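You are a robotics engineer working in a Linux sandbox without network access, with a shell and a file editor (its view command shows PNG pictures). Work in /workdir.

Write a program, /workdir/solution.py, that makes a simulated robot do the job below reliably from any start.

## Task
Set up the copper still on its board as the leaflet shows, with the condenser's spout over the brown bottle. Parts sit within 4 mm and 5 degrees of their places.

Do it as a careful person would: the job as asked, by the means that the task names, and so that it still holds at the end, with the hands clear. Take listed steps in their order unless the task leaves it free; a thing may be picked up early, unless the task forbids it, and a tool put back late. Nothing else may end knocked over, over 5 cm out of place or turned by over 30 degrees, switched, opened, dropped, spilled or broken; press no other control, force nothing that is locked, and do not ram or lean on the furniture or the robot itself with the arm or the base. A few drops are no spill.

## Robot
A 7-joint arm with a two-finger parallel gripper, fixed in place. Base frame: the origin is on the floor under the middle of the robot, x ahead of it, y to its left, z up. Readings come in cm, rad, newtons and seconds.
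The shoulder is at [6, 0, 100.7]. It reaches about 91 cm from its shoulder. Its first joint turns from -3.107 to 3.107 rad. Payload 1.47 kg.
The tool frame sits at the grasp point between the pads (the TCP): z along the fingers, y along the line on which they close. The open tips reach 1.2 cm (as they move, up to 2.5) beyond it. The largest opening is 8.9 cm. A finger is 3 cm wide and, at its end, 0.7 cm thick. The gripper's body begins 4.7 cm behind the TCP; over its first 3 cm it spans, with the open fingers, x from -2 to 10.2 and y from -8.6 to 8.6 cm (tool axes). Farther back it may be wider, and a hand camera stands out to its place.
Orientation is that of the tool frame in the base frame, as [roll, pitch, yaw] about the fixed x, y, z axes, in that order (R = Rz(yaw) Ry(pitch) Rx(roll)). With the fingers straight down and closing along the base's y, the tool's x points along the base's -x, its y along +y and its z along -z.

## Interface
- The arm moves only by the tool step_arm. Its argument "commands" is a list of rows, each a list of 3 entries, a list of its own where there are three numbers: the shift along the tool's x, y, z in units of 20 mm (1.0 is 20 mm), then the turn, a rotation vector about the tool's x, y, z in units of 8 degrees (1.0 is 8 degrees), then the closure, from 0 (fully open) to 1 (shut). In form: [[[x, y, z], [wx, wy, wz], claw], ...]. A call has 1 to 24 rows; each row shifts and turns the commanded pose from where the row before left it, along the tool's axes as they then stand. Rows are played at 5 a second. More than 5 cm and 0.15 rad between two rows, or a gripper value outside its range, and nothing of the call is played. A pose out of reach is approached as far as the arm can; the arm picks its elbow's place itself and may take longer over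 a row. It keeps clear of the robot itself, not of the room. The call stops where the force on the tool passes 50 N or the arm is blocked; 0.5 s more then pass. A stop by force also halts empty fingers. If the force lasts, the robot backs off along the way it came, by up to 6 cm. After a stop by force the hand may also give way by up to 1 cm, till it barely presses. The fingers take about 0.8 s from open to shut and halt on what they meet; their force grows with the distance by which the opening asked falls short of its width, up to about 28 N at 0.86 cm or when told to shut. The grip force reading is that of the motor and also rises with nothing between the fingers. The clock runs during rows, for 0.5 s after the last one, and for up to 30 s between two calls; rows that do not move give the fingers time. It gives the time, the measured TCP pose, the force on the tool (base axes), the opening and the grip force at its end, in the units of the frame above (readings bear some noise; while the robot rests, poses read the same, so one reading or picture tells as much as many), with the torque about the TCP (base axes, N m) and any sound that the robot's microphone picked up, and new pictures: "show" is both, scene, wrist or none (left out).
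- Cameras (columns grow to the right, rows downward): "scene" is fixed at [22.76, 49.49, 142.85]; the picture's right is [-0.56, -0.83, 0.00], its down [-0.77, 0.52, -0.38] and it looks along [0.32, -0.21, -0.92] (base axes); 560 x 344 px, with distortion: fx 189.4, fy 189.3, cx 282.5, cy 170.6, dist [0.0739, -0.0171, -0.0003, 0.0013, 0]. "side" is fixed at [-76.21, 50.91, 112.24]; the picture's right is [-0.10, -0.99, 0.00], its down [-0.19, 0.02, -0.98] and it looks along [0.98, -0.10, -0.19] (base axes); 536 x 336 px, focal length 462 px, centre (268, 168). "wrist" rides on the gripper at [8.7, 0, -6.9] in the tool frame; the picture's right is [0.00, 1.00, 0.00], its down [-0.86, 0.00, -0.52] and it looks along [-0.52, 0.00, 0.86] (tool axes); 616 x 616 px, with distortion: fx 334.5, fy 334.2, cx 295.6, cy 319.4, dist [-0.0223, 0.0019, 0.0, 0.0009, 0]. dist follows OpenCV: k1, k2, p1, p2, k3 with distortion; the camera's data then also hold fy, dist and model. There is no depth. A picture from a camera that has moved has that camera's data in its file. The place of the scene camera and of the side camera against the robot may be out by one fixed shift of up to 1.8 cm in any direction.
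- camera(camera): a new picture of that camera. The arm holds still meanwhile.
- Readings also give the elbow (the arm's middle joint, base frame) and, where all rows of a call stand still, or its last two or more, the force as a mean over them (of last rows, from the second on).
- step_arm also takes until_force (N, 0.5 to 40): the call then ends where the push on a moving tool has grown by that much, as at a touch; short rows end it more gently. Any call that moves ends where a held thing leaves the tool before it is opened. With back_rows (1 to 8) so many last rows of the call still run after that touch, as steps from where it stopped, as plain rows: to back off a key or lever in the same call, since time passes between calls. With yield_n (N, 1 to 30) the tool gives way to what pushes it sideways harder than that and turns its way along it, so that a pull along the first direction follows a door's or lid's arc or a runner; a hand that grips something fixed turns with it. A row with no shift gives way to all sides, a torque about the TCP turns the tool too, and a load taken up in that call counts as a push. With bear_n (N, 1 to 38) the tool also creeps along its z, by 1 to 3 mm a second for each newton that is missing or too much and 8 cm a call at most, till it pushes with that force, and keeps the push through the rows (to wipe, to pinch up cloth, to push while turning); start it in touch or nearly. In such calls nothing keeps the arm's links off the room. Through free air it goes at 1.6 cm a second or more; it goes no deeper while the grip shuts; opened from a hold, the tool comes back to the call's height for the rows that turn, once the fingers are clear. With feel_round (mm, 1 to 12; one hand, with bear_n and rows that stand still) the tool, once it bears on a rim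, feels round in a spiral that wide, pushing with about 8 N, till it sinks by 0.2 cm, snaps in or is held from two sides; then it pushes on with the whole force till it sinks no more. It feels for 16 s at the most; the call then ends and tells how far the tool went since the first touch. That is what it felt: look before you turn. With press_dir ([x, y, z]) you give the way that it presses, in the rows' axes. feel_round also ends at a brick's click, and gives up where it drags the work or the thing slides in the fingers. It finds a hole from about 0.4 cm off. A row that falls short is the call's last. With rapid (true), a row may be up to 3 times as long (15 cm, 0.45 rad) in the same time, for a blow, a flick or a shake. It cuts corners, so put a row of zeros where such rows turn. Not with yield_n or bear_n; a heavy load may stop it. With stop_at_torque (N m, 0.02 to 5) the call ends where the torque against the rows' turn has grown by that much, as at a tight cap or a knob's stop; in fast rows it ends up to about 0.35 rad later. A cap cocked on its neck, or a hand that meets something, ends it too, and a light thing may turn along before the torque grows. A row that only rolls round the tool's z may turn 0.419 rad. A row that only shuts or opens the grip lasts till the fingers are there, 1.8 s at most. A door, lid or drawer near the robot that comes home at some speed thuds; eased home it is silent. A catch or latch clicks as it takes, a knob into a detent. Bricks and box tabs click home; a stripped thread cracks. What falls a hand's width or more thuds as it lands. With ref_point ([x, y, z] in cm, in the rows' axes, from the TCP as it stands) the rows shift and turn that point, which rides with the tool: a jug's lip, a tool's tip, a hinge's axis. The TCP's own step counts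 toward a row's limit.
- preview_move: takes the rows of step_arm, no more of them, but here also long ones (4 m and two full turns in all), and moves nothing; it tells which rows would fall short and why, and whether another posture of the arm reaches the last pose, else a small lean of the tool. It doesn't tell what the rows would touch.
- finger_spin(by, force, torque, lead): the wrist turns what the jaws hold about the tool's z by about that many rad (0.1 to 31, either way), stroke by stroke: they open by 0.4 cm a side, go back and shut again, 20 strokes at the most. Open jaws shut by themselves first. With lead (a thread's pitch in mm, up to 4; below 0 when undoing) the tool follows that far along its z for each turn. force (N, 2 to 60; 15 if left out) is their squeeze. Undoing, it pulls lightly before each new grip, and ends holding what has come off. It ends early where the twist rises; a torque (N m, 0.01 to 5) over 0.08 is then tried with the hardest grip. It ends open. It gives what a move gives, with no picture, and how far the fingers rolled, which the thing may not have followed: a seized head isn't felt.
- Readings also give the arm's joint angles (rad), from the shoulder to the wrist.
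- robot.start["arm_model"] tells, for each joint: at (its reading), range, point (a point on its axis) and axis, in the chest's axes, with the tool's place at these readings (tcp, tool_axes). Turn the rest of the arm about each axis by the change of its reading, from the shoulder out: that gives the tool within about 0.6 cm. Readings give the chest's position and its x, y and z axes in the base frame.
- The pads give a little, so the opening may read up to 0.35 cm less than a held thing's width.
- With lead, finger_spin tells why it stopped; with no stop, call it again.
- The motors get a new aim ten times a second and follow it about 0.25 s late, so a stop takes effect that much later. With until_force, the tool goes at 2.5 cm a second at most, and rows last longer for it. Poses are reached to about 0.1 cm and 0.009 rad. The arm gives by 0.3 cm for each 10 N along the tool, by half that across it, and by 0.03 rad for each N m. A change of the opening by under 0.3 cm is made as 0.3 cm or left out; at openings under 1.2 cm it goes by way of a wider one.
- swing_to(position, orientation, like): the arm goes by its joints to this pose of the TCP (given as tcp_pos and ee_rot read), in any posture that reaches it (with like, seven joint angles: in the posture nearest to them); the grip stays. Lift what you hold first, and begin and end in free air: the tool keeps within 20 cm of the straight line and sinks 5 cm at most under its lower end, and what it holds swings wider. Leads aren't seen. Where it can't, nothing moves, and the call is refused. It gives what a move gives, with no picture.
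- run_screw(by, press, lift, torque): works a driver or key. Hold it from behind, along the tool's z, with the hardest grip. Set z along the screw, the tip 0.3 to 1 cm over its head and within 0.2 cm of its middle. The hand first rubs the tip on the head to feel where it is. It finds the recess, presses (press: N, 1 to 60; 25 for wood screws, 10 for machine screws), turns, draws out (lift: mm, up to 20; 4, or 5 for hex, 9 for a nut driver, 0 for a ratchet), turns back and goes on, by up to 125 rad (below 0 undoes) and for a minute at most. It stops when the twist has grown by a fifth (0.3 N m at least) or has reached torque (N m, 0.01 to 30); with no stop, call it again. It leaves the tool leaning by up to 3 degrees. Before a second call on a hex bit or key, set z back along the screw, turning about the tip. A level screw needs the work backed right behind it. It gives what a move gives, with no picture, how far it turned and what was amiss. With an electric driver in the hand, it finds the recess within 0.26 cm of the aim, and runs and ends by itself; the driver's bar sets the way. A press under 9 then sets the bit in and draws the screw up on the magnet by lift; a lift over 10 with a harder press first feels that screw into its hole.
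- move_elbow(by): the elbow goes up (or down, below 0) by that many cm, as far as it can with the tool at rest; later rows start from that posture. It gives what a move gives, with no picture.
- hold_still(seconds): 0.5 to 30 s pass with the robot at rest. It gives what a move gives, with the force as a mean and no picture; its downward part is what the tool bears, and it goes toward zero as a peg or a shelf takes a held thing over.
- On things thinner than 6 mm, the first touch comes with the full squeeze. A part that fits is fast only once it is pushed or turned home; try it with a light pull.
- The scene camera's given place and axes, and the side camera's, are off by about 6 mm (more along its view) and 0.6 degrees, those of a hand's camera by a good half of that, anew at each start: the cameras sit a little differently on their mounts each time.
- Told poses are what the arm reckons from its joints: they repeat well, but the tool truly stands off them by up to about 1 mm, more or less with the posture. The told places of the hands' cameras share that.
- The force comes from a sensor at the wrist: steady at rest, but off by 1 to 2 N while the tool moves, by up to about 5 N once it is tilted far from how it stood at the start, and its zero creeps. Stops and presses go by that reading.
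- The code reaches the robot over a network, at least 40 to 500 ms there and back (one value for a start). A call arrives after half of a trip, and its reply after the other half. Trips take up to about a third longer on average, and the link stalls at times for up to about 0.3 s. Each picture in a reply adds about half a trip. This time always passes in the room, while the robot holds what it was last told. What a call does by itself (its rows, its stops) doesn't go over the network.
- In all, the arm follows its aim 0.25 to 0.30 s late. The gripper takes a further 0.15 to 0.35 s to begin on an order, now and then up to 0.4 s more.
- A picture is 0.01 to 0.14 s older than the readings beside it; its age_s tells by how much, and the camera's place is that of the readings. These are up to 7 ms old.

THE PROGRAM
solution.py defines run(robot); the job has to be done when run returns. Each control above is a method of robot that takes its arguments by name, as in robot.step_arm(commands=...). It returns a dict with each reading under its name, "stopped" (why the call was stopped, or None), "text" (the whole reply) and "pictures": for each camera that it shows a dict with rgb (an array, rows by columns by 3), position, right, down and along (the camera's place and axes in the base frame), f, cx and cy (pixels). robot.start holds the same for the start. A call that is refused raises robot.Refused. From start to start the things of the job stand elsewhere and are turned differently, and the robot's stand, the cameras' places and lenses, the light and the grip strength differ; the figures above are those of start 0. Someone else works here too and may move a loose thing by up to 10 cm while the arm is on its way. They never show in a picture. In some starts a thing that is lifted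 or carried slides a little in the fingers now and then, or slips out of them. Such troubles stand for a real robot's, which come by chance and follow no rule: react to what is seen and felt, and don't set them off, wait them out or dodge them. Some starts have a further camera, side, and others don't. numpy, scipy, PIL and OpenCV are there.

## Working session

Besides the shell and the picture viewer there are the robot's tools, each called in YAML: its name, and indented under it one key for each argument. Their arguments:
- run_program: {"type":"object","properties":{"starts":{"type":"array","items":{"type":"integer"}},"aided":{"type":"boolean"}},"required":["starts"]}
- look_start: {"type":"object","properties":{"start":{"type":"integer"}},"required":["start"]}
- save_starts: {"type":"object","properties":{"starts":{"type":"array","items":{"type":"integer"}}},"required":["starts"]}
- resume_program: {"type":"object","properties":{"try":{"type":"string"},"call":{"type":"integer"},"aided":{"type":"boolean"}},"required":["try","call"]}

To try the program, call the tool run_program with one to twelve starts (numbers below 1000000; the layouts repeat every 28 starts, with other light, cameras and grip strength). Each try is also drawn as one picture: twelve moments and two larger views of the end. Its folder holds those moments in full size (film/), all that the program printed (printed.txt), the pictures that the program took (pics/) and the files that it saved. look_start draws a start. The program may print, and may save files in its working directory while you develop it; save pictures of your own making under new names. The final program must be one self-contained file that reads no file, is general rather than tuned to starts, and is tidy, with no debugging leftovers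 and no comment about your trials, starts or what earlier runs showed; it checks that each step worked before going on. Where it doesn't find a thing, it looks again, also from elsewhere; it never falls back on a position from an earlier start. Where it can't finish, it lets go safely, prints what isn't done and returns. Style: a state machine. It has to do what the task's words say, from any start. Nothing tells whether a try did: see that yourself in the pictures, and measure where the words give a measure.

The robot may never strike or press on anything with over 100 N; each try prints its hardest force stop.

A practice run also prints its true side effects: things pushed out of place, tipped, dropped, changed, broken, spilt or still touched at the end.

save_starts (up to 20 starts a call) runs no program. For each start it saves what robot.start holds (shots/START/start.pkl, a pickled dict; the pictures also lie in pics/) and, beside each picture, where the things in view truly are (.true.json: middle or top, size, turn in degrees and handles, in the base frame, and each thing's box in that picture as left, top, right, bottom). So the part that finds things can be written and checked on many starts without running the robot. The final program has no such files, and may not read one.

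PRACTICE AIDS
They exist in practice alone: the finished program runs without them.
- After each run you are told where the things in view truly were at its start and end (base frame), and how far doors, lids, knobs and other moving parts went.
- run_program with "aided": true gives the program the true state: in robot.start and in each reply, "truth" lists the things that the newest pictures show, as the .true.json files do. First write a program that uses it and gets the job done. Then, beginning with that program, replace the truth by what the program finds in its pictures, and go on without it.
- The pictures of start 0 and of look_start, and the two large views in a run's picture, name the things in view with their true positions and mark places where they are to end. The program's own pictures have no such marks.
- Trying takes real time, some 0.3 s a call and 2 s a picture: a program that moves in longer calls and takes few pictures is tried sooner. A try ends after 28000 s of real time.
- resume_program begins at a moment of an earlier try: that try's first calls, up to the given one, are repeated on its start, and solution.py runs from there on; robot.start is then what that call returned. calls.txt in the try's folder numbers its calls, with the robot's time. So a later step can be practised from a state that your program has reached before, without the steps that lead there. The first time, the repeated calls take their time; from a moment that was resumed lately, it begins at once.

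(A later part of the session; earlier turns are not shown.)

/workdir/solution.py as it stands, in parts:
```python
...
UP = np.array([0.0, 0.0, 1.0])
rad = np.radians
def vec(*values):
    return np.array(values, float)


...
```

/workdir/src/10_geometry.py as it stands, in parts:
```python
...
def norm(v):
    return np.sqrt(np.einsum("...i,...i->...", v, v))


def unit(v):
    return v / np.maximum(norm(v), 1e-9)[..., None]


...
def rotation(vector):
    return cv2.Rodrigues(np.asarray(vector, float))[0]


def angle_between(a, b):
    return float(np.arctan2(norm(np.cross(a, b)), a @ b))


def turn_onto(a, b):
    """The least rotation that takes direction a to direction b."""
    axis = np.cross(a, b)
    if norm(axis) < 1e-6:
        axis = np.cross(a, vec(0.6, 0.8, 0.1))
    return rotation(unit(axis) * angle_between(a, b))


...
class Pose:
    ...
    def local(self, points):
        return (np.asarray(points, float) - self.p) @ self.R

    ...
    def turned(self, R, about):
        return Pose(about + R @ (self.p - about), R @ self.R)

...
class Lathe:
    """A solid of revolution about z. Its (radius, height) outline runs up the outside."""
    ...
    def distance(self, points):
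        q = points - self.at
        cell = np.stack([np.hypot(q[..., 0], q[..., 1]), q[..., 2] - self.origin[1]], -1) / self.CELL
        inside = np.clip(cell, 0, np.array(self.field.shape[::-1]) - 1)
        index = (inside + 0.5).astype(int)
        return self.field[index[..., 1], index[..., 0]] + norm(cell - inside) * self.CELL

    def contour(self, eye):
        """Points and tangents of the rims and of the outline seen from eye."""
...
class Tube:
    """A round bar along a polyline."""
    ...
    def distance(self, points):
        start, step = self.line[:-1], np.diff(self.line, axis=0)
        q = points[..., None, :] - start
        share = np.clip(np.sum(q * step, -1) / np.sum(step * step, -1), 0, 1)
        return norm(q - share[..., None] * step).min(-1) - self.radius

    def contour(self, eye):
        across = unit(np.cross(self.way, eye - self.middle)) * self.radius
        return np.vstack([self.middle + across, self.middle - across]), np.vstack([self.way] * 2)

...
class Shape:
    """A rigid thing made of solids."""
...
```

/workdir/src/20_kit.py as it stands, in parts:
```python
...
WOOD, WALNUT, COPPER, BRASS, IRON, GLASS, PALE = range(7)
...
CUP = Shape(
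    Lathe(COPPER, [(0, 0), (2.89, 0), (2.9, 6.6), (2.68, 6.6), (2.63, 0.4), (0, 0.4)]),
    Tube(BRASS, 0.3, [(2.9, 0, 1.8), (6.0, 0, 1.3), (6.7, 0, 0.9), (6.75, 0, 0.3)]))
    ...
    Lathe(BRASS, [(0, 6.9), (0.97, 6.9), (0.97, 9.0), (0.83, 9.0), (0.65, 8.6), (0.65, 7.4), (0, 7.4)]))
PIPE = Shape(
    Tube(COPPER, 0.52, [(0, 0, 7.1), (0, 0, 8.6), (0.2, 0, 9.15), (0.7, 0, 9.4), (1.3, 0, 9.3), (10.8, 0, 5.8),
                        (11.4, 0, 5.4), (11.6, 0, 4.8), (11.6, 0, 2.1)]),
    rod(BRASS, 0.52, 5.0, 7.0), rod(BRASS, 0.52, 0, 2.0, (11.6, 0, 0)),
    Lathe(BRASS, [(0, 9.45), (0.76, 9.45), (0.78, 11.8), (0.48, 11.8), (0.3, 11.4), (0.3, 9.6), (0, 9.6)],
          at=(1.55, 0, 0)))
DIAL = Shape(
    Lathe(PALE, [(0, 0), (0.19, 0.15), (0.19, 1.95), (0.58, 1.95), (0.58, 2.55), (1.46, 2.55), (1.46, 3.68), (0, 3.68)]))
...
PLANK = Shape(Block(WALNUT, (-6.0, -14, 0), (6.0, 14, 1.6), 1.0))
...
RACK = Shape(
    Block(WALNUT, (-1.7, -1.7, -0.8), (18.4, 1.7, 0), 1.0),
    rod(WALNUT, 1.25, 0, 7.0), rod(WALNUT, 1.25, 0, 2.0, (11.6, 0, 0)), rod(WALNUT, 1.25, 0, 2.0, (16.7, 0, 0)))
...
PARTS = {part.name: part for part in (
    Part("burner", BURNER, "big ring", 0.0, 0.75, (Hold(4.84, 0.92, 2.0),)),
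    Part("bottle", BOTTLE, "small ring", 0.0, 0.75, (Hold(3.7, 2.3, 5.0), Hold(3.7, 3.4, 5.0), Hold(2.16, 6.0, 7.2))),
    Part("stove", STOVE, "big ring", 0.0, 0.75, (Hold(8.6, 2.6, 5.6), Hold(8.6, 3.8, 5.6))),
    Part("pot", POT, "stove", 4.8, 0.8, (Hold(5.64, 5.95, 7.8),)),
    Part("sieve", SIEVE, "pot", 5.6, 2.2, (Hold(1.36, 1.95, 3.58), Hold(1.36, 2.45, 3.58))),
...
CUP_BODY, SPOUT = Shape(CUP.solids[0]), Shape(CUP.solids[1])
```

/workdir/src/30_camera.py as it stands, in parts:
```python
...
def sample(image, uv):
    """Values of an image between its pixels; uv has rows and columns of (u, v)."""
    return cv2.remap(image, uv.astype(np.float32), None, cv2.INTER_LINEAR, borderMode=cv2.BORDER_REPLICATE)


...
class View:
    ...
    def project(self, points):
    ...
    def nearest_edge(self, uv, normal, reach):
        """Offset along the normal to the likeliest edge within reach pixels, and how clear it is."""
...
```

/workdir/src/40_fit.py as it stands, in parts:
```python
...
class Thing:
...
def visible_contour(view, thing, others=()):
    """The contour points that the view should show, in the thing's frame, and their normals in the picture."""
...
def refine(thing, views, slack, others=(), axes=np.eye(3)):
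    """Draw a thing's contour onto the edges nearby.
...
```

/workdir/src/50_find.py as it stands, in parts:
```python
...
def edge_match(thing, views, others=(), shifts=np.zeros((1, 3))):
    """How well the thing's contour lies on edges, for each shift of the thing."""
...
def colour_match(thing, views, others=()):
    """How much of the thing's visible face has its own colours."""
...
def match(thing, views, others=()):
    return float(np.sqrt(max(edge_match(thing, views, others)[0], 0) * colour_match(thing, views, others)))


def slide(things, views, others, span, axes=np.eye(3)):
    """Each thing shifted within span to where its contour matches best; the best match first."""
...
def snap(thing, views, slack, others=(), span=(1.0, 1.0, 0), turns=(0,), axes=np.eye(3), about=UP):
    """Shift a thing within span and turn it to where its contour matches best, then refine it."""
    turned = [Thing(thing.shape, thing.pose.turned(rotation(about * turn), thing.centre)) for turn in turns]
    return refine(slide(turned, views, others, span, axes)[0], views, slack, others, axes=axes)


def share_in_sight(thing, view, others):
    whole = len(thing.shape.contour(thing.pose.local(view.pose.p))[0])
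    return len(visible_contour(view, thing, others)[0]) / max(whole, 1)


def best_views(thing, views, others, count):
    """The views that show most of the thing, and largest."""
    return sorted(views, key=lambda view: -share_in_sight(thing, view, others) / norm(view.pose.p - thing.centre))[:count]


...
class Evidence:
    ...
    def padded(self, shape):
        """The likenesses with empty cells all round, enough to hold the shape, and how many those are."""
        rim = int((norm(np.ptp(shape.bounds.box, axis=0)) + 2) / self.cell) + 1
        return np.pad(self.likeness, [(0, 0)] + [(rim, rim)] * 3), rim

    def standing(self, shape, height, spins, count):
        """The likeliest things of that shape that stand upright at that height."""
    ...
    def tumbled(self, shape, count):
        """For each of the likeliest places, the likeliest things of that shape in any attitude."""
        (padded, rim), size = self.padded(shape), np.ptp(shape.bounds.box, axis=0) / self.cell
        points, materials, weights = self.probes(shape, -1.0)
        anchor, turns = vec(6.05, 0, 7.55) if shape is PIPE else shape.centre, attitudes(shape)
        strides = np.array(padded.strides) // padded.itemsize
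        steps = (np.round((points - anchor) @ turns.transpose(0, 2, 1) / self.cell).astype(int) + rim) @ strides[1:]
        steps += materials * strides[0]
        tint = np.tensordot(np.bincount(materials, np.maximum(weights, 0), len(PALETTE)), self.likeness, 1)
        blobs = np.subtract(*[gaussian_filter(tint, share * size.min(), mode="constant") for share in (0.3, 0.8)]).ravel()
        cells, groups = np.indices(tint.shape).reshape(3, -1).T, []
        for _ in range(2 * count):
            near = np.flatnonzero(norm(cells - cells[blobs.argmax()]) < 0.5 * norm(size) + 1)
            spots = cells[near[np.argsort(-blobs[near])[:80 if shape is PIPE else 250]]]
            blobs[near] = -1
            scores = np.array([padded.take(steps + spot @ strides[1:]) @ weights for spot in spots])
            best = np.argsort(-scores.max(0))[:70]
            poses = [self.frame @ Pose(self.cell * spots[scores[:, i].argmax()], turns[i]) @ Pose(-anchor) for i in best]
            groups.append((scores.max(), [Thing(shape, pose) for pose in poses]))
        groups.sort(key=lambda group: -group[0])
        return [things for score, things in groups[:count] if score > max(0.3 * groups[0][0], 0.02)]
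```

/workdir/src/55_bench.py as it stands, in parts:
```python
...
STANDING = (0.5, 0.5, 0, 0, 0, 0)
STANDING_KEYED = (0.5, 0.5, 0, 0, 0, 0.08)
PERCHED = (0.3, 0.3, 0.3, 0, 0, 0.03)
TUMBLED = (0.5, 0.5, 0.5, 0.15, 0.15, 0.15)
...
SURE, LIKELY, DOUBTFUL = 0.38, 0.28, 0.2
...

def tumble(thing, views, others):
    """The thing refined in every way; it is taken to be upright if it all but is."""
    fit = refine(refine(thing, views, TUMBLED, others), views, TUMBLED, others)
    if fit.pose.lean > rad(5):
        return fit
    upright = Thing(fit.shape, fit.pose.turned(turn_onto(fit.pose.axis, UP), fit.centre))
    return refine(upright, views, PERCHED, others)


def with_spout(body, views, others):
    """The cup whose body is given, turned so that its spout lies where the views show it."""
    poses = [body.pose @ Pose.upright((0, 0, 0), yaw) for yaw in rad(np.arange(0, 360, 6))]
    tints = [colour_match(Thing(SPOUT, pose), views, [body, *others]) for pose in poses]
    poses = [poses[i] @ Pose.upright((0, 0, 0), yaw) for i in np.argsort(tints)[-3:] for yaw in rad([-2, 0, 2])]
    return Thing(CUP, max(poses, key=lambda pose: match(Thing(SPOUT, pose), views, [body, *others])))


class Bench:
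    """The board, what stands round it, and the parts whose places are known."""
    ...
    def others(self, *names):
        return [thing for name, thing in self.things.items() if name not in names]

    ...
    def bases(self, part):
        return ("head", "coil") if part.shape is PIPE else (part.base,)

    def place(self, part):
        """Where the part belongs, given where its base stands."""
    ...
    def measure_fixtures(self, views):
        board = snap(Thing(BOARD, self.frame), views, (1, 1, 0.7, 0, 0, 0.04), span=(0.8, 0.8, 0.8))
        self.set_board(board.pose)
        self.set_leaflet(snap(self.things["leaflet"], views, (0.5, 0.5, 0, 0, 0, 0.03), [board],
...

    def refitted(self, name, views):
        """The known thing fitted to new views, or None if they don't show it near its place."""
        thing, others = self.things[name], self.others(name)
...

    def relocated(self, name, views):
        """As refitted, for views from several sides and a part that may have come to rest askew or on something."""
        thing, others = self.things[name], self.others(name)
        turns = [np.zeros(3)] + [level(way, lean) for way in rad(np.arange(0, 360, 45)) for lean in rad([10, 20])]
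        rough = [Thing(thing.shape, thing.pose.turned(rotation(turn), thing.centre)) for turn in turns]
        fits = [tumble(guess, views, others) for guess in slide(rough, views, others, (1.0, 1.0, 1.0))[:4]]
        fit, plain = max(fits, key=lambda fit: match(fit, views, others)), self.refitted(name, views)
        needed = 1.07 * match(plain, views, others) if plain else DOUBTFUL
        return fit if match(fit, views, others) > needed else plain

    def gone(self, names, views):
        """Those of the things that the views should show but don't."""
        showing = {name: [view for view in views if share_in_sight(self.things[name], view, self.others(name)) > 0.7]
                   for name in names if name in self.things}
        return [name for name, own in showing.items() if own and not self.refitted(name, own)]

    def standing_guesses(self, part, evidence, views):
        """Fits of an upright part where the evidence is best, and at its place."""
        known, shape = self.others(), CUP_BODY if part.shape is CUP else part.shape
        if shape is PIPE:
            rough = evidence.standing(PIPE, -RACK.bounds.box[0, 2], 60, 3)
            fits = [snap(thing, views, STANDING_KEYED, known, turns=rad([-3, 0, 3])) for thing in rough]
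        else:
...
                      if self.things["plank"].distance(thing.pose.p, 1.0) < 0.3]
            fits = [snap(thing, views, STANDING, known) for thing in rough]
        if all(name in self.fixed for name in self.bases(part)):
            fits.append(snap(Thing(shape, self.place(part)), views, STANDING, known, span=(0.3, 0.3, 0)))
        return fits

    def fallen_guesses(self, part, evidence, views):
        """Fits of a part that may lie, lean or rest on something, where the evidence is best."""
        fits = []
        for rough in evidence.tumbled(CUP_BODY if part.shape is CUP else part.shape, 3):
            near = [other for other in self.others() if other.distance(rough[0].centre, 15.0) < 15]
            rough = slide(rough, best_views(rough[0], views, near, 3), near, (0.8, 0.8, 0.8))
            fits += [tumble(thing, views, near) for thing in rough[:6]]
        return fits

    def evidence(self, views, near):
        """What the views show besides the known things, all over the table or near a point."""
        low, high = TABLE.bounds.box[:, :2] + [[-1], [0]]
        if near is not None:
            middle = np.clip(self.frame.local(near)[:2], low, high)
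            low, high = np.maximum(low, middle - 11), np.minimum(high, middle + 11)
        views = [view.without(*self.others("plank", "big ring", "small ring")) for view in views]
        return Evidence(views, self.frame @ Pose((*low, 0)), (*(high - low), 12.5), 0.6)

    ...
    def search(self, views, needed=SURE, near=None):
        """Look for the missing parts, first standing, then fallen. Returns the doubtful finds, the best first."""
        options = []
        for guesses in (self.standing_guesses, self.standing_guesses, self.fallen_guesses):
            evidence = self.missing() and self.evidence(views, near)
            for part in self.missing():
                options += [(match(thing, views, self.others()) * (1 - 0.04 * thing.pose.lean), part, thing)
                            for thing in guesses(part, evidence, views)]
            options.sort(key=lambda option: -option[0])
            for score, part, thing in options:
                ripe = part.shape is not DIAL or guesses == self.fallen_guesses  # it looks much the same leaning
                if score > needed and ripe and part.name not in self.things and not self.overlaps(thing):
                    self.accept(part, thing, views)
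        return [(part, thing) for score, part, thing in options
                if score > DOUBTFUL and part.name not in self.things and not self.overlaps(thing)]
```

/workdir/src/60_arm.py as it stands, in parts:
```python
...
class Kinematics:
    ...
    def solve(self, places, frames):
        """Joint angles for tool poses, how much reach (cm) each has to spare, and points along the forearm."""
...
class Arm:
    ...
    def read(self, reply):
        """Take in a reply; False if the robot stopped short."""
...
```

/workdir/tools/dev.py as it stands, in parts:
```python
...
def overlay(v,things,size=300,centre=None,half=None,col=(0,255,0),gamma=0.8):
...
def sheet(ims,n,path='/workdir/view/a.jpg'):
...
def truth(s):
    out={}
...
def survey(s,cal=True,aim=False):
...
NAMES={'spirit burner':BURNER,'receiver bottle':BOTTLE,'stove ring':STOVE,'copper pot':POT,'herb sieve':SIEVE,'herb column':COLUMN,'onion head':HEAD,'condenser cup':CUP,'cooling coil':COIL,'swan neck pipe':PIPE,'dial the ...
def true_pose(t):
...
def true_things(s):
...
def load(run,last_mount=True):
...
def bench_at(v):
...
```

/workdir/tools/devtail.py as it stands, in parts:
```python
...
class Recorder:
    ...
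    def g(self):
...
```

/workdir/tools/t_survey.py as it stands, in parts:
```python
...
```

View /workdir/view/a.jpg

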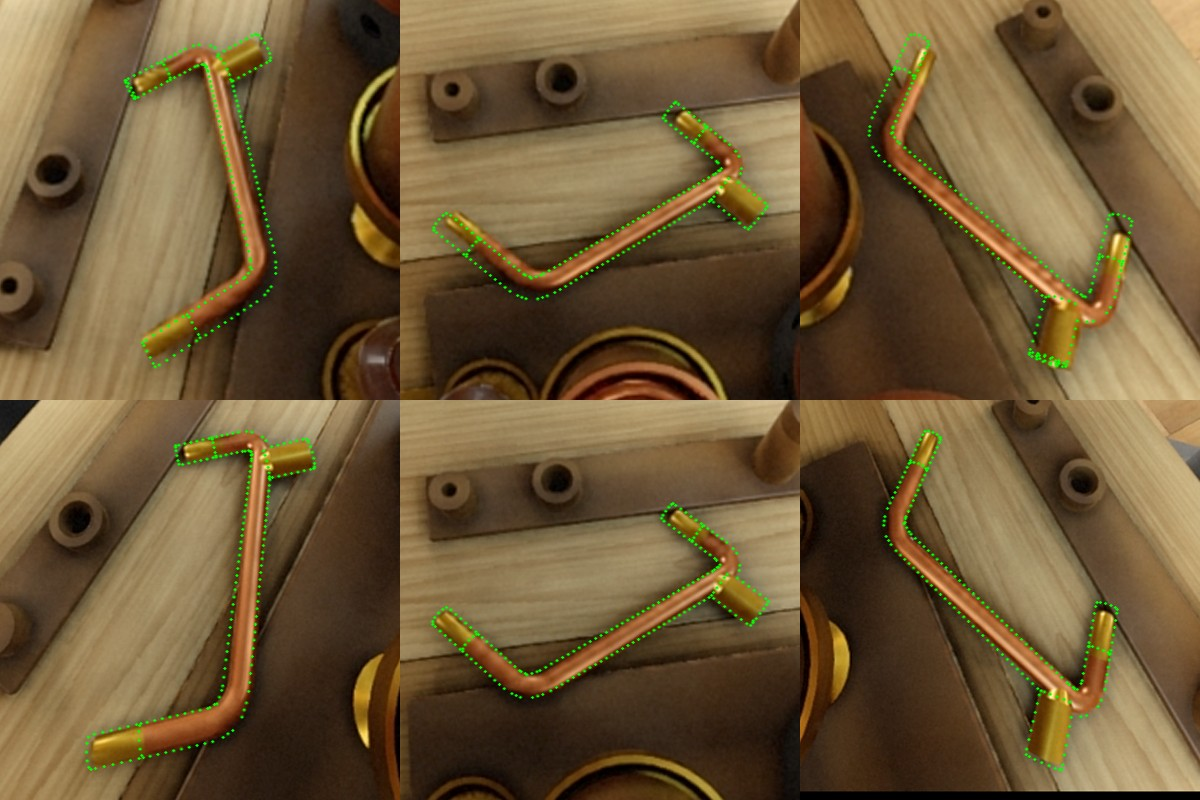

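```bash
cd /workdir; cat > /tmp/c9.py <<'E'
exec(open('/workdir/tools/dev.py').read())
d,m,V=load('016_start1')
i=[i for i,v in enumerate(V) if v.state=='look_again' and v.part=='pipe'][0]
b=bench_at(V[i]); W=V[i:i+3]; e=b.evidence(W,None)
G=e.tumbled(PIPE,1); f=max([tumble(t,W,b.others()) for t in slide(G[0],W,b.others(),(.8,.8,.8))[:4]],key=lambda f:match(f,W,b.others()))
W=[v for v in V[i:] if share_in_sight(f,v,b.others())>.9]; print(len(W))
def shape(x):
    r,z1,r1,z2,r2,wx,wr,wt,re,rb=x
    A,B=vec(0,0,z1),vec(11.6,0,z2); u=unit(B-A)
    def bend(c,a,b,rr):
        ang=angle_between(a,b); t=rr*np.tan(ang/2); o=c-a*t+unit(b-a*(a@b))*rr; ax=unit(np.cross(a,b))
        return [o+rotation(ax*ang*s)@(c-a*t-o) for s in np.linspace(0,1,5)]
    L=[vec(0,0,7.0),*bend(A,UP,u,r1),*bend(B,u,-UP,r2),vec(11.6,0,2)]
    return Shape(Tube(COPPER,r,L),Lathe(BRASS,[(0,5),(re,5),(rb,6.9),(0,6.9)]),Lathe(BRASS,[(0,0),(re,0),(rb,1.9),(0,1.9)],(11.6,0,0)),
      Lathe(BRASS,[(0,9.45),(wr,9.45),(wr,wt),(0.48,wt),(0.3,wt-.4),(0.3,9.6),(0,9.6)],at=(wx,0,0))),L
x=vec(.47,9.8,1,5.5,1,1.55,.77,11.8,.42,.5); pose=f.pose
for it in range(5):
    th=Thing(shape(x)[0],pose)
    for _ in range(2): th=refine(th,W,TUMBLED,b.others())
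    pose=th.pose; rows=[]
    S=[shape(x+0.03*e_)[0] for e_ in np.eye(len(x))]
    J=[];O=[];C=[]
    for v in W:
        P,N=visible_contour(v,th,b.others()); uv=v.project(pose(P)); off,cl=v.nearest_edge(uv,N,3)
        # sensitivity through nearest contour point of the perturbed shape
        from scipy.spatial import cKDTree
        cols=[]
        for s in S:
            Q=s.contour(pose.local(v.pose.p))[0]; k=cKDTree(Q).query(P); cols.append(np.sum((v.project(pose(Q[k[1]]))-uv)*N,1)/.03*(k[0]<.2))
        push=np.stack([np.sum((v.project(pose(P)+0.01*e_)-uv)*N,1) for e_ in np.eye(3)],1)/.01
        J.append(np.c_[np.array(cols).T,push,np.cross(pose(P)-th.centre,push)]);O.append(off);C.append(cl)
    J,O,C=np.vstack(J),np.concatenate(O),np.concatenate(C); st=np.zeros(J.shape[1]); J=np.clip(J,-200,200)
    for _ in range(5):
        w=C**2/(1+((O-J@st)/.8)**2); st=np.linalg.solve(J.T@(J*w[:,None])+30*np.eye(len(st)),J.T@(w*O))
    x=x+st[:len(x)]; print(x,round(match(th,W,b.others()),3),np.degrees(pose.lean),th.centre)
print(np.array(shape(x)[1])[:,[0,2]].round(2).tolist())
th=refine(Thing(shape(x)[0],pose),W,TUMBLED,b.others())
W.sort(key=lambda v:norm(v.pose.p-th.centre))
sheet([overlay(v,[(th.shape,th.pose)],520) for v in W[:6]],3)
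E
python /tmp/c9.py
```

```text
20
[ 0.41  9.8   0.87  5.54  1.58  1.7   0.76 11.8   0.39  0.48] 0.418 88.31704296935976 [38.97 -3.78 74.22]
[ 0.39  9.89  0.86  5.56  1.66  1.76  0.75 11.88  0.36  0.47] 0.435 87.31490072659342 [38.94 -3.77 74.33]
[ 0.39  9.97  0.89  5.58  1.67  1.81  0.75 11.94  0.36  0.44] 0.431 86.993381035981 [38.93 -3.77 74.33]
[ 0.38 10.    0.92  5.59  1.67  1.83  0.75 11.96  0.36  0.41] 0.428 86.8308289676301 [38.91 -3.76 74.32]
[ 0.38 10.02  0.92  5.59  1.65  1.85  0.75 11.97  0.36  0.38] 0.429 86.87330660973437 [38.9  -3.76 74.32]
[[0.0, 7.0], [0.0, 8.67], [0.11, 9.1], [0.4, 9.44], [0.81, 9.59], [1.25, 9.54], [10.54, 6.0], [10.97, 5.75], [11.31, 5.39], [11.53, 4.95], [11.6, 4.46], [11.6, 2.0]]
```

View /workdir/view/a.jpg

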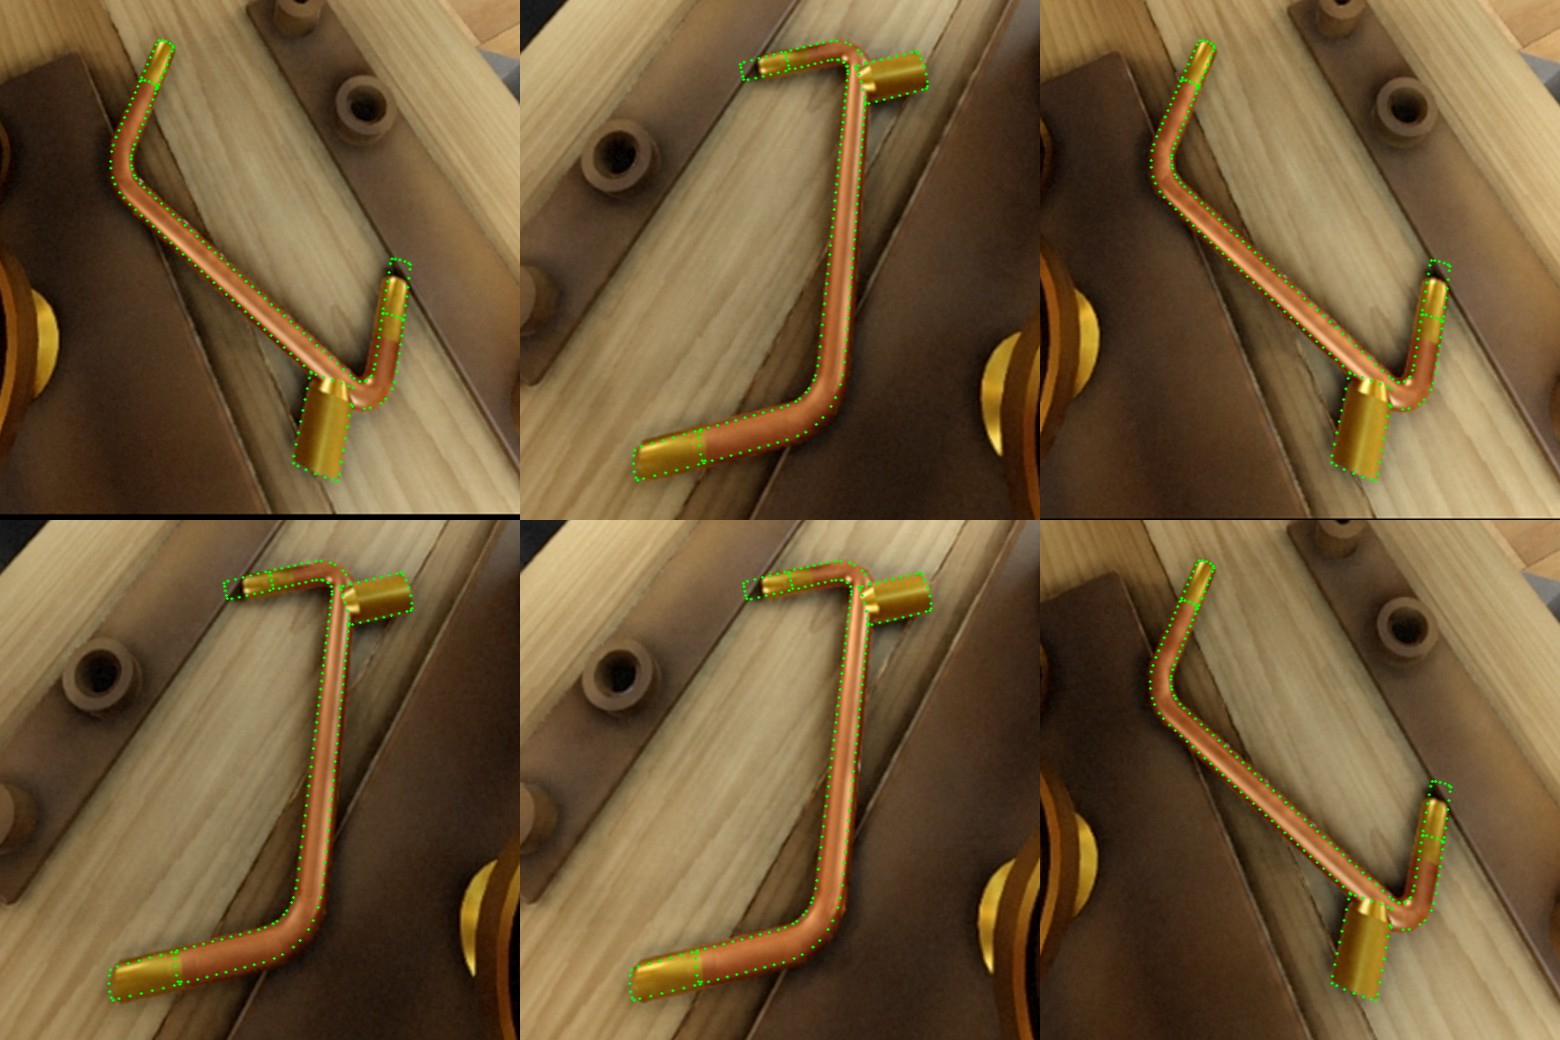

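```bash
cd /workdir; cat > /tmp/c10.py <<'E'
exec(open('/workdir/tools/dev.py').read())
d,m,V=load('016_start1')
i=[i for i,v in enumerate(V) if v.state=='look_again' and v.part=='pipe'][0]
b=bench_at(V[i]); W=V[i:i+3]; e=b.evidence(W,None)
G=e.tumbled(PIPE,1); f=max([tumble(t,W,b.others()) for t in slide(G[0],W,b.others(),(.8,.8,.8))[:4]],key=lambda f:match(f,W,b.others()))
W=[v for v in V[i:] if share_in_sight(f,v,b.others())>.9]
for _ in range(3): f=refine(f,W,TUMBLED,b.others())
print(f.centre,np.degrees(f.pose.lean))
W=sorted(W,key=lambda v:-abs(unit(v.pose.p-f.centre)@f.pose.R[:,1]))[:8]; print([round(np.degrees(np.arccos(abs(unit(v.pose.p-f.centre)@f.pose.R[:,1])))) for v in W])
k=80; X,Z=np.meshgrid(np.arange(-1.5,13.5,1/k),np.arange(13,-1,-1/k)); P=f.pose(np.stack([X,0*X,Z],-1))
im=np.mean([sample(v.rgb,v.project(P)) for v in W],0)[...,::-1]; im=(255*(im/im.max())**.8).astype(np.uint8).copy()
for x in range(-1,14):
    for z in range(0,13): cv2.drawMarker(im,(int((x+1.5)*k),int((13-z)*k)),(255,255,0),0,10)
for p in PIPE.contour(vec(6,1000,6))[0]: cv2.circle(im,(int((p[0]+1.5)*k),int((13-p[2])*k)),2,(0,255,0),-1)
cv2.imwrite('view/a.jpg',im)
for r in ['016_start2','016_start9','016_start8','016_start6','016_start27']:
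    T=pickle.load(open(f'runs/{r}/data.pkl','rb'))['truth']; p=true_pose(T['swan neck pipe'])
    print([p.local(T[n]['centre']) for n in ('dial thermometer','onion head','cooling coil')])
E
python /tmp/c10.py
```

```text
[38.99 -3.85 74.19] 87.43054666736359
[9, 11, 12, 12, 12, 13, 15, 16]
[array([ 1.56, -0.14, 11.6 ]), array([ 0.  , -0.14,  3.5 ]), array([11.6,  0. , -2.9])]
[array([ 1.49, -0.07, 11.6 ]), array([ 0.07, -0.07,  3.5 ]), array([11.53,  0.07, -2.9 ])]
[array([ 1.56, -0.07, 11.6 ]), array([0. , 0.1, 3.5]), array([11.46,  0.04, -2.9 ])]
[array([ 1.56,  0.07, 11.6 ]), array([ 0. , -0.1,  3.5]), array([11.53, -0.11, -2.9 ])]
[array([ 1.5 ,  0.08, 11.6 ]), array([0.1, 0.1, 3.5]), array([11.6, -0. , -2.9])]
```

View /workdir/view/a.jpg

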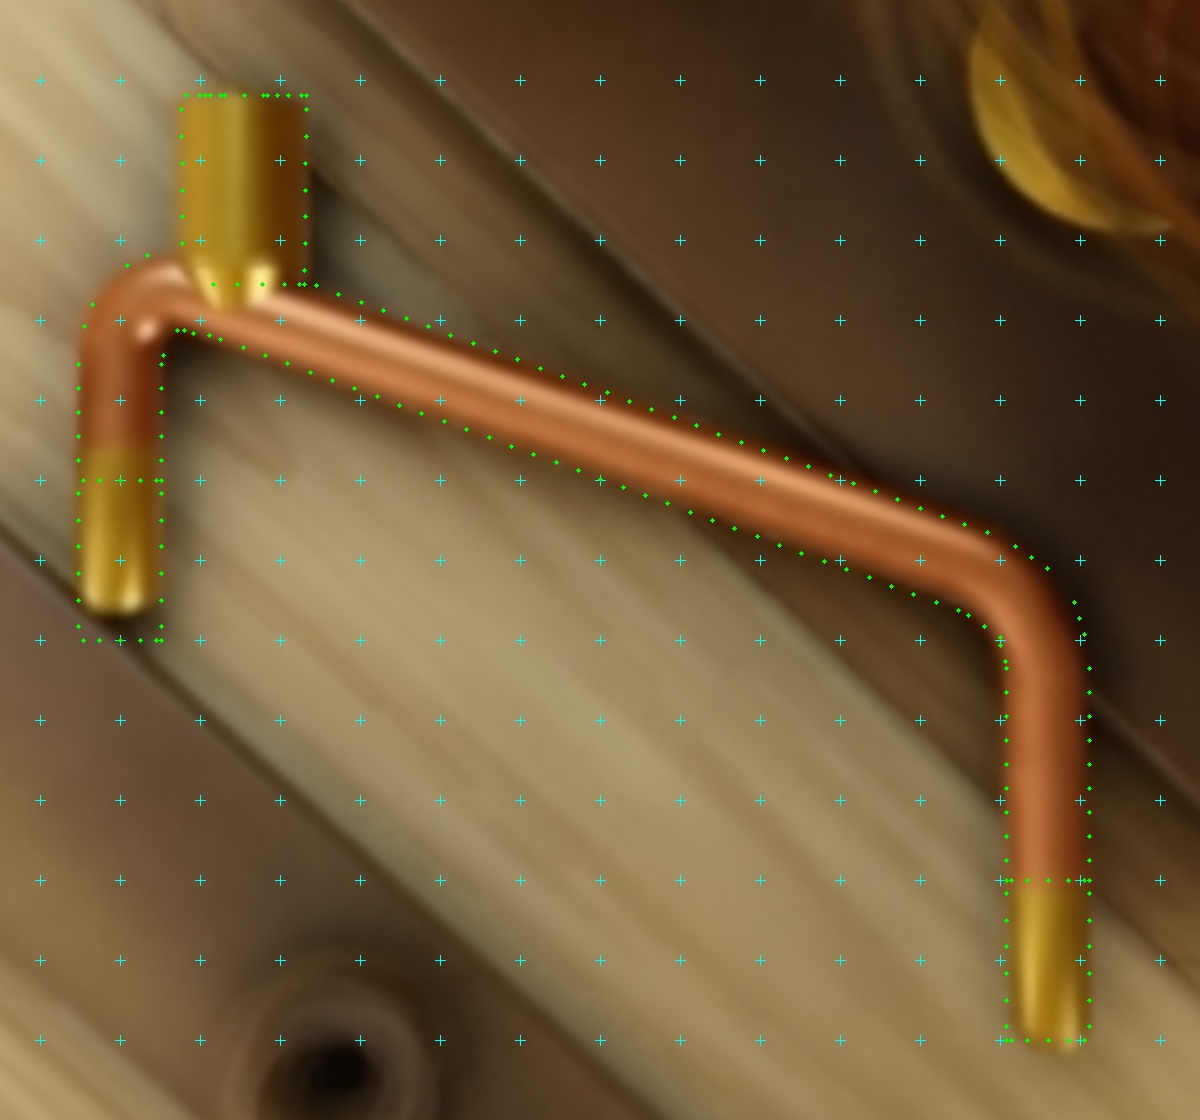

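```bash
cd /workdir; python - <<'E'
def between(f,a,b,new):
    s=open(f).read(); i=s.index(a); j=s.index(b,i) if b else len(s); open(f,'w').write(s[:i]+new+s[j:])
between('src/20_kit.py','PIPE = Shape(','DIAL = Shape(','''PIPE = Shape(
    Tube(COPPER, 0.49, [(0, 0, 7.8), (0, 0, 8.55), (0.18, 0, 9.05), (0.65, 0, 9.32), (1.3, 0, 9.27), (10.55, 0, 5.93),
                        (11.15, 0, 5.55), (11.5, 0, 5.0), (11.6, 0, 4.45), (11.6, 0, 2.4)]),
    *[Lathe(BRASS, [(0, 0), (0.4, 0), (0.5, 0.7), (0.5, 2.0), (0, 2.0)], at) for at in ((0, 0, 5.38), (11.6, 0, 0))],
    Lathe(BRASS, [(0, 9.3), (0.55, 9.3), (0.78, 9.75), (0.78, 11.8), (0.48, 11.8), (0.3, 11.4), (0.3, 9.6), (0, 9.6)],
          (1.55, 0, 0)))
''')
E
python tools/t_survey.py
```

```text
 0 burn 0.2/47 bott 0.1/44 stov 0.2/56 pot 0.1/54 siev 0.1/64 colu 0.2/43 head 0.1/53 cup 0.2/46 y1 coil 0.2/50 pipe MISSING [(np.float64(0.1), 0, 0.38), (np.float64(0.1), 0, 0.38), (np.float64(0.1), 0, 0.38), (np.float64(0.1), 0, 0.38)] ther 1.1/56 lean6(37) 2 1 25
 2 burn 0.1/50 bott 0.0/43 stov 0.0/55 pot 0.1/55 siev 0.1/65 colu 0.1/55 head 0.1/52 cup 0.1/49 y-0 coil 0.0/48 pipe 0.0/48 y0 ther 0.4/63 lean8(0) 1 1 11
 3 burn 0.1/50 bott 0.2/38 stov 0.2/49 pot 0.1/52 siev 0.2/58 colu 0.2/55 head 0.2/52 cup 0.2/46 y2 coil 0.2/46 pipe 0.2/47 y0 thermometer MISSING [(np.float64(32.1), 0, 0.21), (np.float64(31.4), 120, 0.22)] 2 1 23
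 5 burn 0.1/51 bott 0.1/42 stov 0.1/53 pot 0.1/53 siev 0.1/61 colu 0.0/49 head 0.1/48 cup 0.1/47 y-0 coil 0.1/49 pipe 0.0/46 y0 ther 0.0/68 1 1 11
 8 burn 0.1/58 bott 0.1/44 stov 0.1/59 pot 0.1/55 siev 0.1/65 colu 0.1/48 head 0.1/53 cup 0.1/52 y1 coil 0.1/50 pipe 0.1/49 y0 ther 0.0/69 2 1 10
11 burn 0.2/42 bott 0.2/43 stov 0.2/51 pot 0.2/53 siev 0.2/61 colu 0.2/52 head 0.2/49 cup 0.2/45 y-1 coil 0.2/49 pipe MISSING [(np.float64(0.1), 0, 0.37), (np.float64(0.2), 0, 0.37), (np.float64(0.2), 0, 0.37), (np.float64(0.3), 7, 0.35)] ther 0.1/59 2 1 24
17 burn 0.2/57 bott 0.2/47 stov 0.2/59 pot 0.2/54 siev 0.2/64 colu 0.2/52 head 0.2/48 cup 0.2/52 y1 coil 0.2/45 pipe 0.0/47 y-0 ther 0.2/63 2 1 23
20 burn 0.1/53 bott 0.1/47 stov 0.1/58 pot 0.1/55 siev 0.1/63 colu 0.1/58 head 0.1/53 cup 0.1/52 y-1 coil 0.1/47 pipe 0.1/48 y-0 ther 0.1/53 lean34(37) 2 1 10
23 burn 0.2/58 bott 0.2/48 stov 0.2/58 pot 0.1/54 siev 0.2/63 colu 0.3/52 head 0.2/52 cup 0.2/48 y-0 coil 0.1/47 pipe 0.1/47 y0 ther 0.3/64 2 1 10
25 burn 0.2/54 bott 0.1/45 stov 0.2/58 pot 0.2/55 siev 0.2/61 colu 0.2/54 head 0.2/50 cup 0.2/50 y-1 coil 0.1/46 pipe 0.2/47 y-0 ther 0.1/69 2 1 10
27 burn 0.1/53 bott 0.1/53 stov 0.1/53 pot 0.1/53 siev 0.1/63 colu 0.1/39 head 0.1/54 cup 0.1/48 y-0 coil 0.1/42 pipe 0.1/48 y0 ther 0.3/65 lean5(0) 2 1 11
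```

```bash
cd /workdir; cat > /tmp/c11.py <<'E'
exec(open('/workdir/tools/dev.py').read())
ims=[]
for s in (0,20,3,2,27):
    m,V=survey(s); T=true_things(s); b=Bench(T['board'].pose); b.measure_fixtures(V); W=V[3:]
    for n,p in zip(NAMES,PARTS):
        if p!='thermometer': b.things[p]=refine(T[n],W,STANDING_KEYED)
    b.things['rack']=T['rack']; c=vec(*truth(s)['dial thermometer']['centre'])
    e=b.evidence(W,None); G=e.tumbled(DIAL,3); print(s,'groups',[(round(norm(g[0].centre-c),1),round(np.degrees(g[0].pose.lean))) for g in G])
    F=b.standing_guesses(PARTS['thermometer'],e,W)+b.fallen_guesses(PARTS['thermometer'],e,W); O=b.others()
    for f in F:
        if norm(f.centre-c)<2.5:
            n=sum(len(visible_contour(v,f,O)[0]) for v in W); em=edge_match(f,W,O)[0]
            print('   err',f.centre-c,'lean',round(np.degrees(f.pose.lean)),'edge %.2f n %d sum %.0f col %.2f match %.2f'%(em,n,em*n,colour_match(f,W,O),match(f,W,O)))
    if s==3:
        L=e.likeness[PALE]; cv2.imwrite('view/a.jpg',cv2.resize(np.hstack([L[:,:,k] for k in (1,2,4)])*255,None,fx=4,fy=4,interpolation=0))
E
python /tmp/c11.py
```

```text
0 groups [(np.float64(1.2), 30), (np.float64(29.2), 75), (np.float64(53.3), 135)]
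   err [ 0.53  0.8  -0.06] lean 0 edge 0.35 n 262 sum 91 col 0.83 match 0.54
   err [0.21 1.04 1.54] lean 0 edge 0.10 n 276 sum 28 col 0.69 match 0.26
   err [0.01 0.14 0.04] lean 40 edge 0.39 n 329 sum 129 col 0.74 match 0.54
   err [ 0.69  0.76 -0.37] lean 6 edge 0.39 n 258 sum 102 col 0.83 match 0.57
   err [0.02 0.15 0.03] lean 40 edge 0.40 n 328 sum 131 col 0.74 match 0.55
   err [0.03 0.14 0.02] lean 39 edge 0.40 n 325 sum 129 col 0.74 match 0.54
   err [ 0.22  1.18 -0.14] lean 25 edge 0.30 n 249 sum 75 col 0.81 match 0.49
   err [ 0.23  1.09 -0.25] lean 20 edge 0.32 n 261 sum 85 col 0.82 match 0.52
20 groups [(np.float64(39.9), 75), (np.float64(1.2), 30), (np.float64(44.5), 105)]
   err [ 0.63  0.53 -0.11] lean 0 edge 0.27 n 326 sum 89 col 0.77 match 0.46
   err [1.05 0.97 1.49] lean 0 edge 0.15 n 328 sum 48 col 0.65 match 0.31
   err [ 0.79  0.31 -0.35] lean 10 edge 0.31 n 328 sum 102 col 0.79 match 0.50
   err [ 0.11 -0.12  0.02] lean 40 edge 0.35 n 427 sum 150 col 0.71 match 0.50
   err [ 0.12 -0.13  0.01] lean 40 edge 0.34 n 421 sum 144 col 0.71 match 0.49
   err [ 0.13 -0.04 -0.05] lean 35 edge 0.37 n 405 sum 148 col 0.74 match 0.52
   err [ 0.08 -0.19  0.07] lean 43 edge 0.35 n 435 sum 153 col 0.69 match 0.49
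   err [ 0.8   0.46 -0.34] lean 6 edge 0.31 n 328 sum 103 col 0.78 match 0.49
3 groups [(np.float64(33.3), 75), (np.float64(32.5), 150), (np.float64(33.9), 105)]
2 groups [(np.float64(30.0), 75), (np.float64(1.3), 60), (np.float64(26.6), 150)]
   err [0.09 0.04 0.02] lean 0 edge 0.47 n 280 sum 130 col 0.80 match 0.61
   err [0.1  0.05 0.06] lean 0 edge 0.47 n 280 sum 131 col 0.80 match 0.61
   err [0.1  0.05 0.05] lean 0 edge 0.47 n 279 sum 132 col 0.80 match 0.61
   err [-0.09 -0.11  0.07] lean 7 edge 0.47 n 267 sum 126 col 0.84 match 0.63
   err [0.1  0.05 0.06] lean 0 edge 0.47 n 279 sum 131 col 0.80 match 0.61
   err [-0.01 -0.11  0.05] lean 5 edge 0.47 n 272 sum 128 col 0.83 match 0.63
   err [0.1  0.05 0.06] lean 0 edge 0.46 n 282 sum 129 col 0.80 match 0.60
27 groups [(np.float64(1.1), 30), (np.float64(28.8), 90), (np.float64(26.9), 150)]
   err [ 0.09  0.03 -0.07] lean 0 edge 0.50 n 272 sum 137 col 0.84 match 0.65
   err [ 0.09  0.03 -0.06] lean 0 edge 0.50 n 274 sum 138 col 0.84 match 0.65
   err [ 0.09  0.03 -0.06] lean 0 edge 0.50 n 271 sum 137 col 0.85 match 0.65
   err [ 0.09  0.04 -0.06] lean 0 edge 0.50 n 272 sum 136 col 0.84 match 0.65
   err [ 0.01  0.18 -0.01] lean 6 edge 0.51 n 279 sum 141 col 0.84 match 0.65
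   err [ 0.09  0.03 -0.05] lean 0 edge 0.50 n 275 sum 138 col 0.85 match 0.65
   err [-0.13  0.17 -0.03] lean 9 edge 0.50 n 277 sum 139 col 0.83 match 0.65[ WARN:0@15.850] global loadsave.cpp:1063 imwrite_ Unsupported depth image for selected encoder is fallbacked to CV_8U.
```

View /workdir/view/a.jpg

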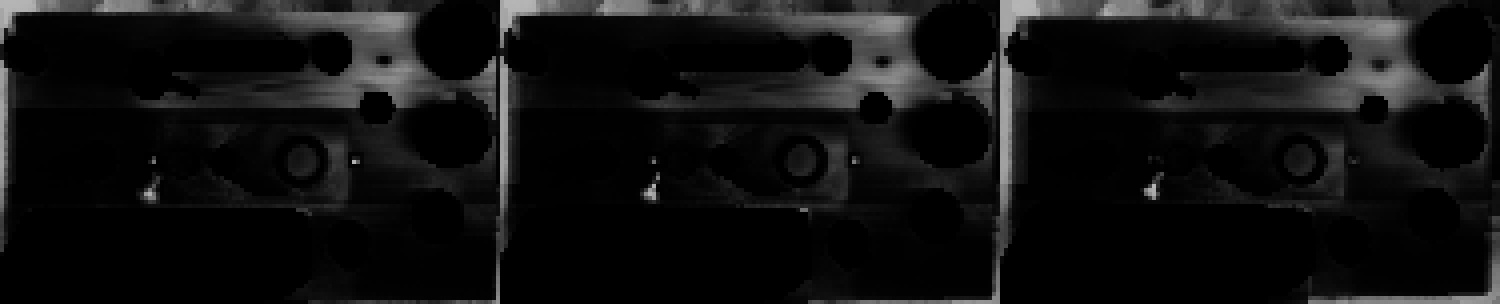

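```bash
cd /workdir; cat > tools/ed.py <<'E'
def sub(f,a,b):
    s=open(f).read(); assert s.count(a)==1,(f,a,s.count(a)); open(f,'w').write(s.replace(a,b))
def between(f,a,b,new):
    s=open(f).read(); i=s.index(a); j=s.index(b,i) if b else len(s); open(f,'w').write(s[:i]+new+s[j:])
E
python - <<'E'
exec(open('tools/ed.py').read())
sub('src/50_find.py','''        blobs = np.subtract(*[gaussian_filter(tint, share * size.min(), mode="constant") for share in (0.3, 0.8)]).ravel()
''','''        inner, outer = (gaussian_filter(tint, share * size.min(), mode="nearest") for share in (0.25, 0.7))
        blobs = (inner - 1.4 * outer).ravel()
''')
sub('src/50_find.py','''        """The likenesses with empty cells all round, enough to hold the shape, and how many those are."""
''','''        """The likenesses with more cells all round, enough to hold the shape, and how many those are."""
''')
sub('src/50_find.py','''        return np.pad(self.likeness, [(0, 0)] + [(rim, rim)] * 3), rim
''','''        wider = np.pad(self.likeness, [(0, 0), (rim, rim), (rim, rim), (0, 0)], mode="edge")
        return np.pad(wider, [(0, 0)] * 3 + [(rim, rim)]), rim
''')
between('src/55_bench.py','def tumble(','def with_spout','''def support(fit, views, others):
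    """How much of the pictures a fit accounts for; for telling fits of the same thing apart."""
    length = sum(len(visible_contour(view, fit, others)[0]) for view in views)
    return length * max(edge_match(fit, views, others)[0] - 0.05, 0) * np.sqrt(colour_match(fit, views, others))


def settle(rough, views, others):
    """The best fit that comes of rough guesses at one place; an upright one in case of doubt."""
    others = [other for other in others if other.distance(rough[0].centre, 20.0) < 20]
    views = best_views(rough[0], views, others, 6)
    fits = [refine(refine(thing, views, TUMBLED, others), views, TUMBLED, others)
            for thing in slide(rough, views[:3], others, (0.9, 0.9, 0.9))[:6]]
    fit = max(fits, key=lambda fit: support(fit, views, others))
    if fit.pose.lean > rad(25):
        return fit
    righted = Thing(fit.shape, fit.pose.turned(turn_onto(fit.pose.axis, UP), fit.centre))
    righted = snap(righted, views, PERCHED, others, (0.6, 0.6, 0.3))
    return fit if support(fit, views, others) > 1.1 * support(righted, views, others) else righted


''')
between('src/55_bench.py','        fits = [tumble(guess','    def gone(','''        fit, plain = settle(rough, views, others), self.refitted(name, views)
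        if plain and support(fit, views, others) < 1.1 * support(plain, views, others):
            return plain
        return fit if match(fit, views, others) > DOUBTFUL else None

''')
between('src/55_bench.py','    def standing_guesses','    def evidence(','''    def standing_guesses(self, part, evidence, views):
        """Fits of an upright part where the evidence is best, and at its place."""
        known, shape = self.others(), CUP_BODY if part.shape is CUP else part.shape
        if shape is PIPE:
            fits = [snap(thing, views, STANDING_KEYED, self.hiding(thing), turns=rad([-3, 0, 3]))
                    for thing in evidence.standing(PIPE, -RACK.bounds.box[0, 2], 60, 3)]
        elif shape is DIAL:  # it looks much the same leaning, so it is left to the search for fallen parts
            fits = []
        else:
            rough = evidence.standing(shape, 0, 1, 6)
            rough += [thing for thing in evidence.standing(shape, PLANK.height, 1, 6)
                      if self.things["plank"].distance(thing.pose.p, 1.0) < 0.3]
            fits = [snap(thing, views, STANDING, known) for thing in rough]
        if all(name in self.fixed for name in self.bases(part)):
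            fits.append(snap(Thing(shape, self.place(part)), views, STANDING, known, span=(0.3, 0.3, 0)))
        return fits

    def fallen_guesses(self, part, evidence, views):
        """Fits of a part that may lie, lean or rest on something, where the evidence is best."""
        return [settle(rough, views, self.others())
                for rough in evidence.tumbled(CUP_BODY if part.shape is CUP else part.shape, 3)]

    def hiding(self, guess):
        """What may hide a guess from view."""
        return self.others() + [Thing(RACK, guess.pose)] * (guess.shape is PIPE and "rack" not in self.things)

''')
sub('src/55_bench.py','TABLE.bounds.box[:, :2] + [[-1], [0]]','TABLE.bounds.box[:, :2] + [[0.5], [-0.5]]')
sub('src/55_bench.py','''                options += [(match(thing, views, self.others()) * (1 - 0.04 * thing.pose.lean), part, thing)
''','''                options += [(match(thing, views, self.hiding(thing)), part, thing)
''')
sub('src/55_bench.py','''                ripe = part.shape is not DIAL or guesses == self.fallen_guesses  # it looks much the same leaning
                if score > needed and ripe and part''','''                if score > needed and part''')
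E
python tools/t_survey.py
```

```text
 0 burn 0.2/52 bott 0.1/44 stov 0.2/56 pot 0.1/54 siev 0.1/64 colu 0.2/43 head 0.1/53 cup 0.2/46 y1 coil 0.2/50 pipe 0.1/46 y0 ther 0.1/53 lean40(37) 2 1 11
 2 burn 0.1/50 bott 0.0/43 stov 0.0/55 pot 0.1/55 siev 0.1/65 colu 0.1/55 head 0.1/52 cup 0.1/49 y-0 coil 0.0/49 pipe 0.0/48 y0 ther 0.1/61 2 1 11
 3 burn 0.1/50 bott 0.2/38 stov 0.2/49 pot 0.1/52 siev 0.2/58 colu 0.2/54 head 0.2/53 cup 0.2/46 y2 coil 0.2/46 pipe 0.1/46 y0 thermometer MISSING [(np.float64(0.2), 92, 0.37), (np.float64(26.4), 46, 0.26)] 2 1 10
 5 burn 0.1/51 bott 0.1/42 stov 0.1/53 pot 0.1/53 siev 0.1/61 colu 0.0/49 head 0.1/48 cup 0.1/47 y-0 coil 0.1/49 pipe 0.0/46 y0 ther 0.1/68 2 1 12
 8 burn 0.1/58 bott 0.1/44 stov 0.1/59 pot 0.1/55 siev 0.1/65 colu 0.1/48 head 0.1/53 cup 0.1/52 y1 coil 0.1/50 pipe 0.1/49 y0 ther 0.0/69 2 1 11
11 burn 0.2/47 bott 0.2/43 stov 0.2/51 pot 0.2/53 siev 0.2/61 colu 0.2/52 head 0.2/49 cup 0.2/45 y-1 coil 0.2/49 pipe 0.2/45 y0 ther 0.1/59 2 1 11
17 burn 0.2/57 bott 0.2/48 stov 0.2/59 pot 0.2/54 siev 0.2/64 colu 0.2/52 head 0.2/48 cup 0.2/52 y1 coil 0.2/45 pipe 0.2/46 y-0 ther 0.2/63 2 1 10
20 burn 0.1/53 bott 0.1/47 stov 0.1/58 pot 0.1/55 siev 0.1/63 colu 0.1/58 head 0.1/53 cup 0.1/52 y-1 coil 0.1/47 pipe 0.1/48 y-0 ther 0.1/51 lean39(37) 2 1 11
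23 burn 0.2/58 bott 0.2/48 stov 0.2/58 pot 0.1/54 siev 0.2/64 colu 0.3/52 head 0.2/52 cup 0.2/48 y-0 coil 0.1/47 pipe 0.1/47 y0 ther 0.3/64 2 1 11
25 burn 0.2/54 bott 0.1/45 stov 0.2/58 pot 0.2/55 siev 0.2/61 colu 0.2/54 head 0.2/50 cup 0.2/50 y-1 coil 0.1/46 pipe 0.2/46 y-0 ther 0.2/69 2 1 11
27 burn 0.1/53 bott 0.1/53 stov 0.1/53 pot 0.1/53 siev 0.1/63 colu 0.1/39 head 0.1/54 cup 0.1/48 y-0 coil 0.1/42 pipe 0.1/48 y0 ther 0.1/64 2 1 12
```

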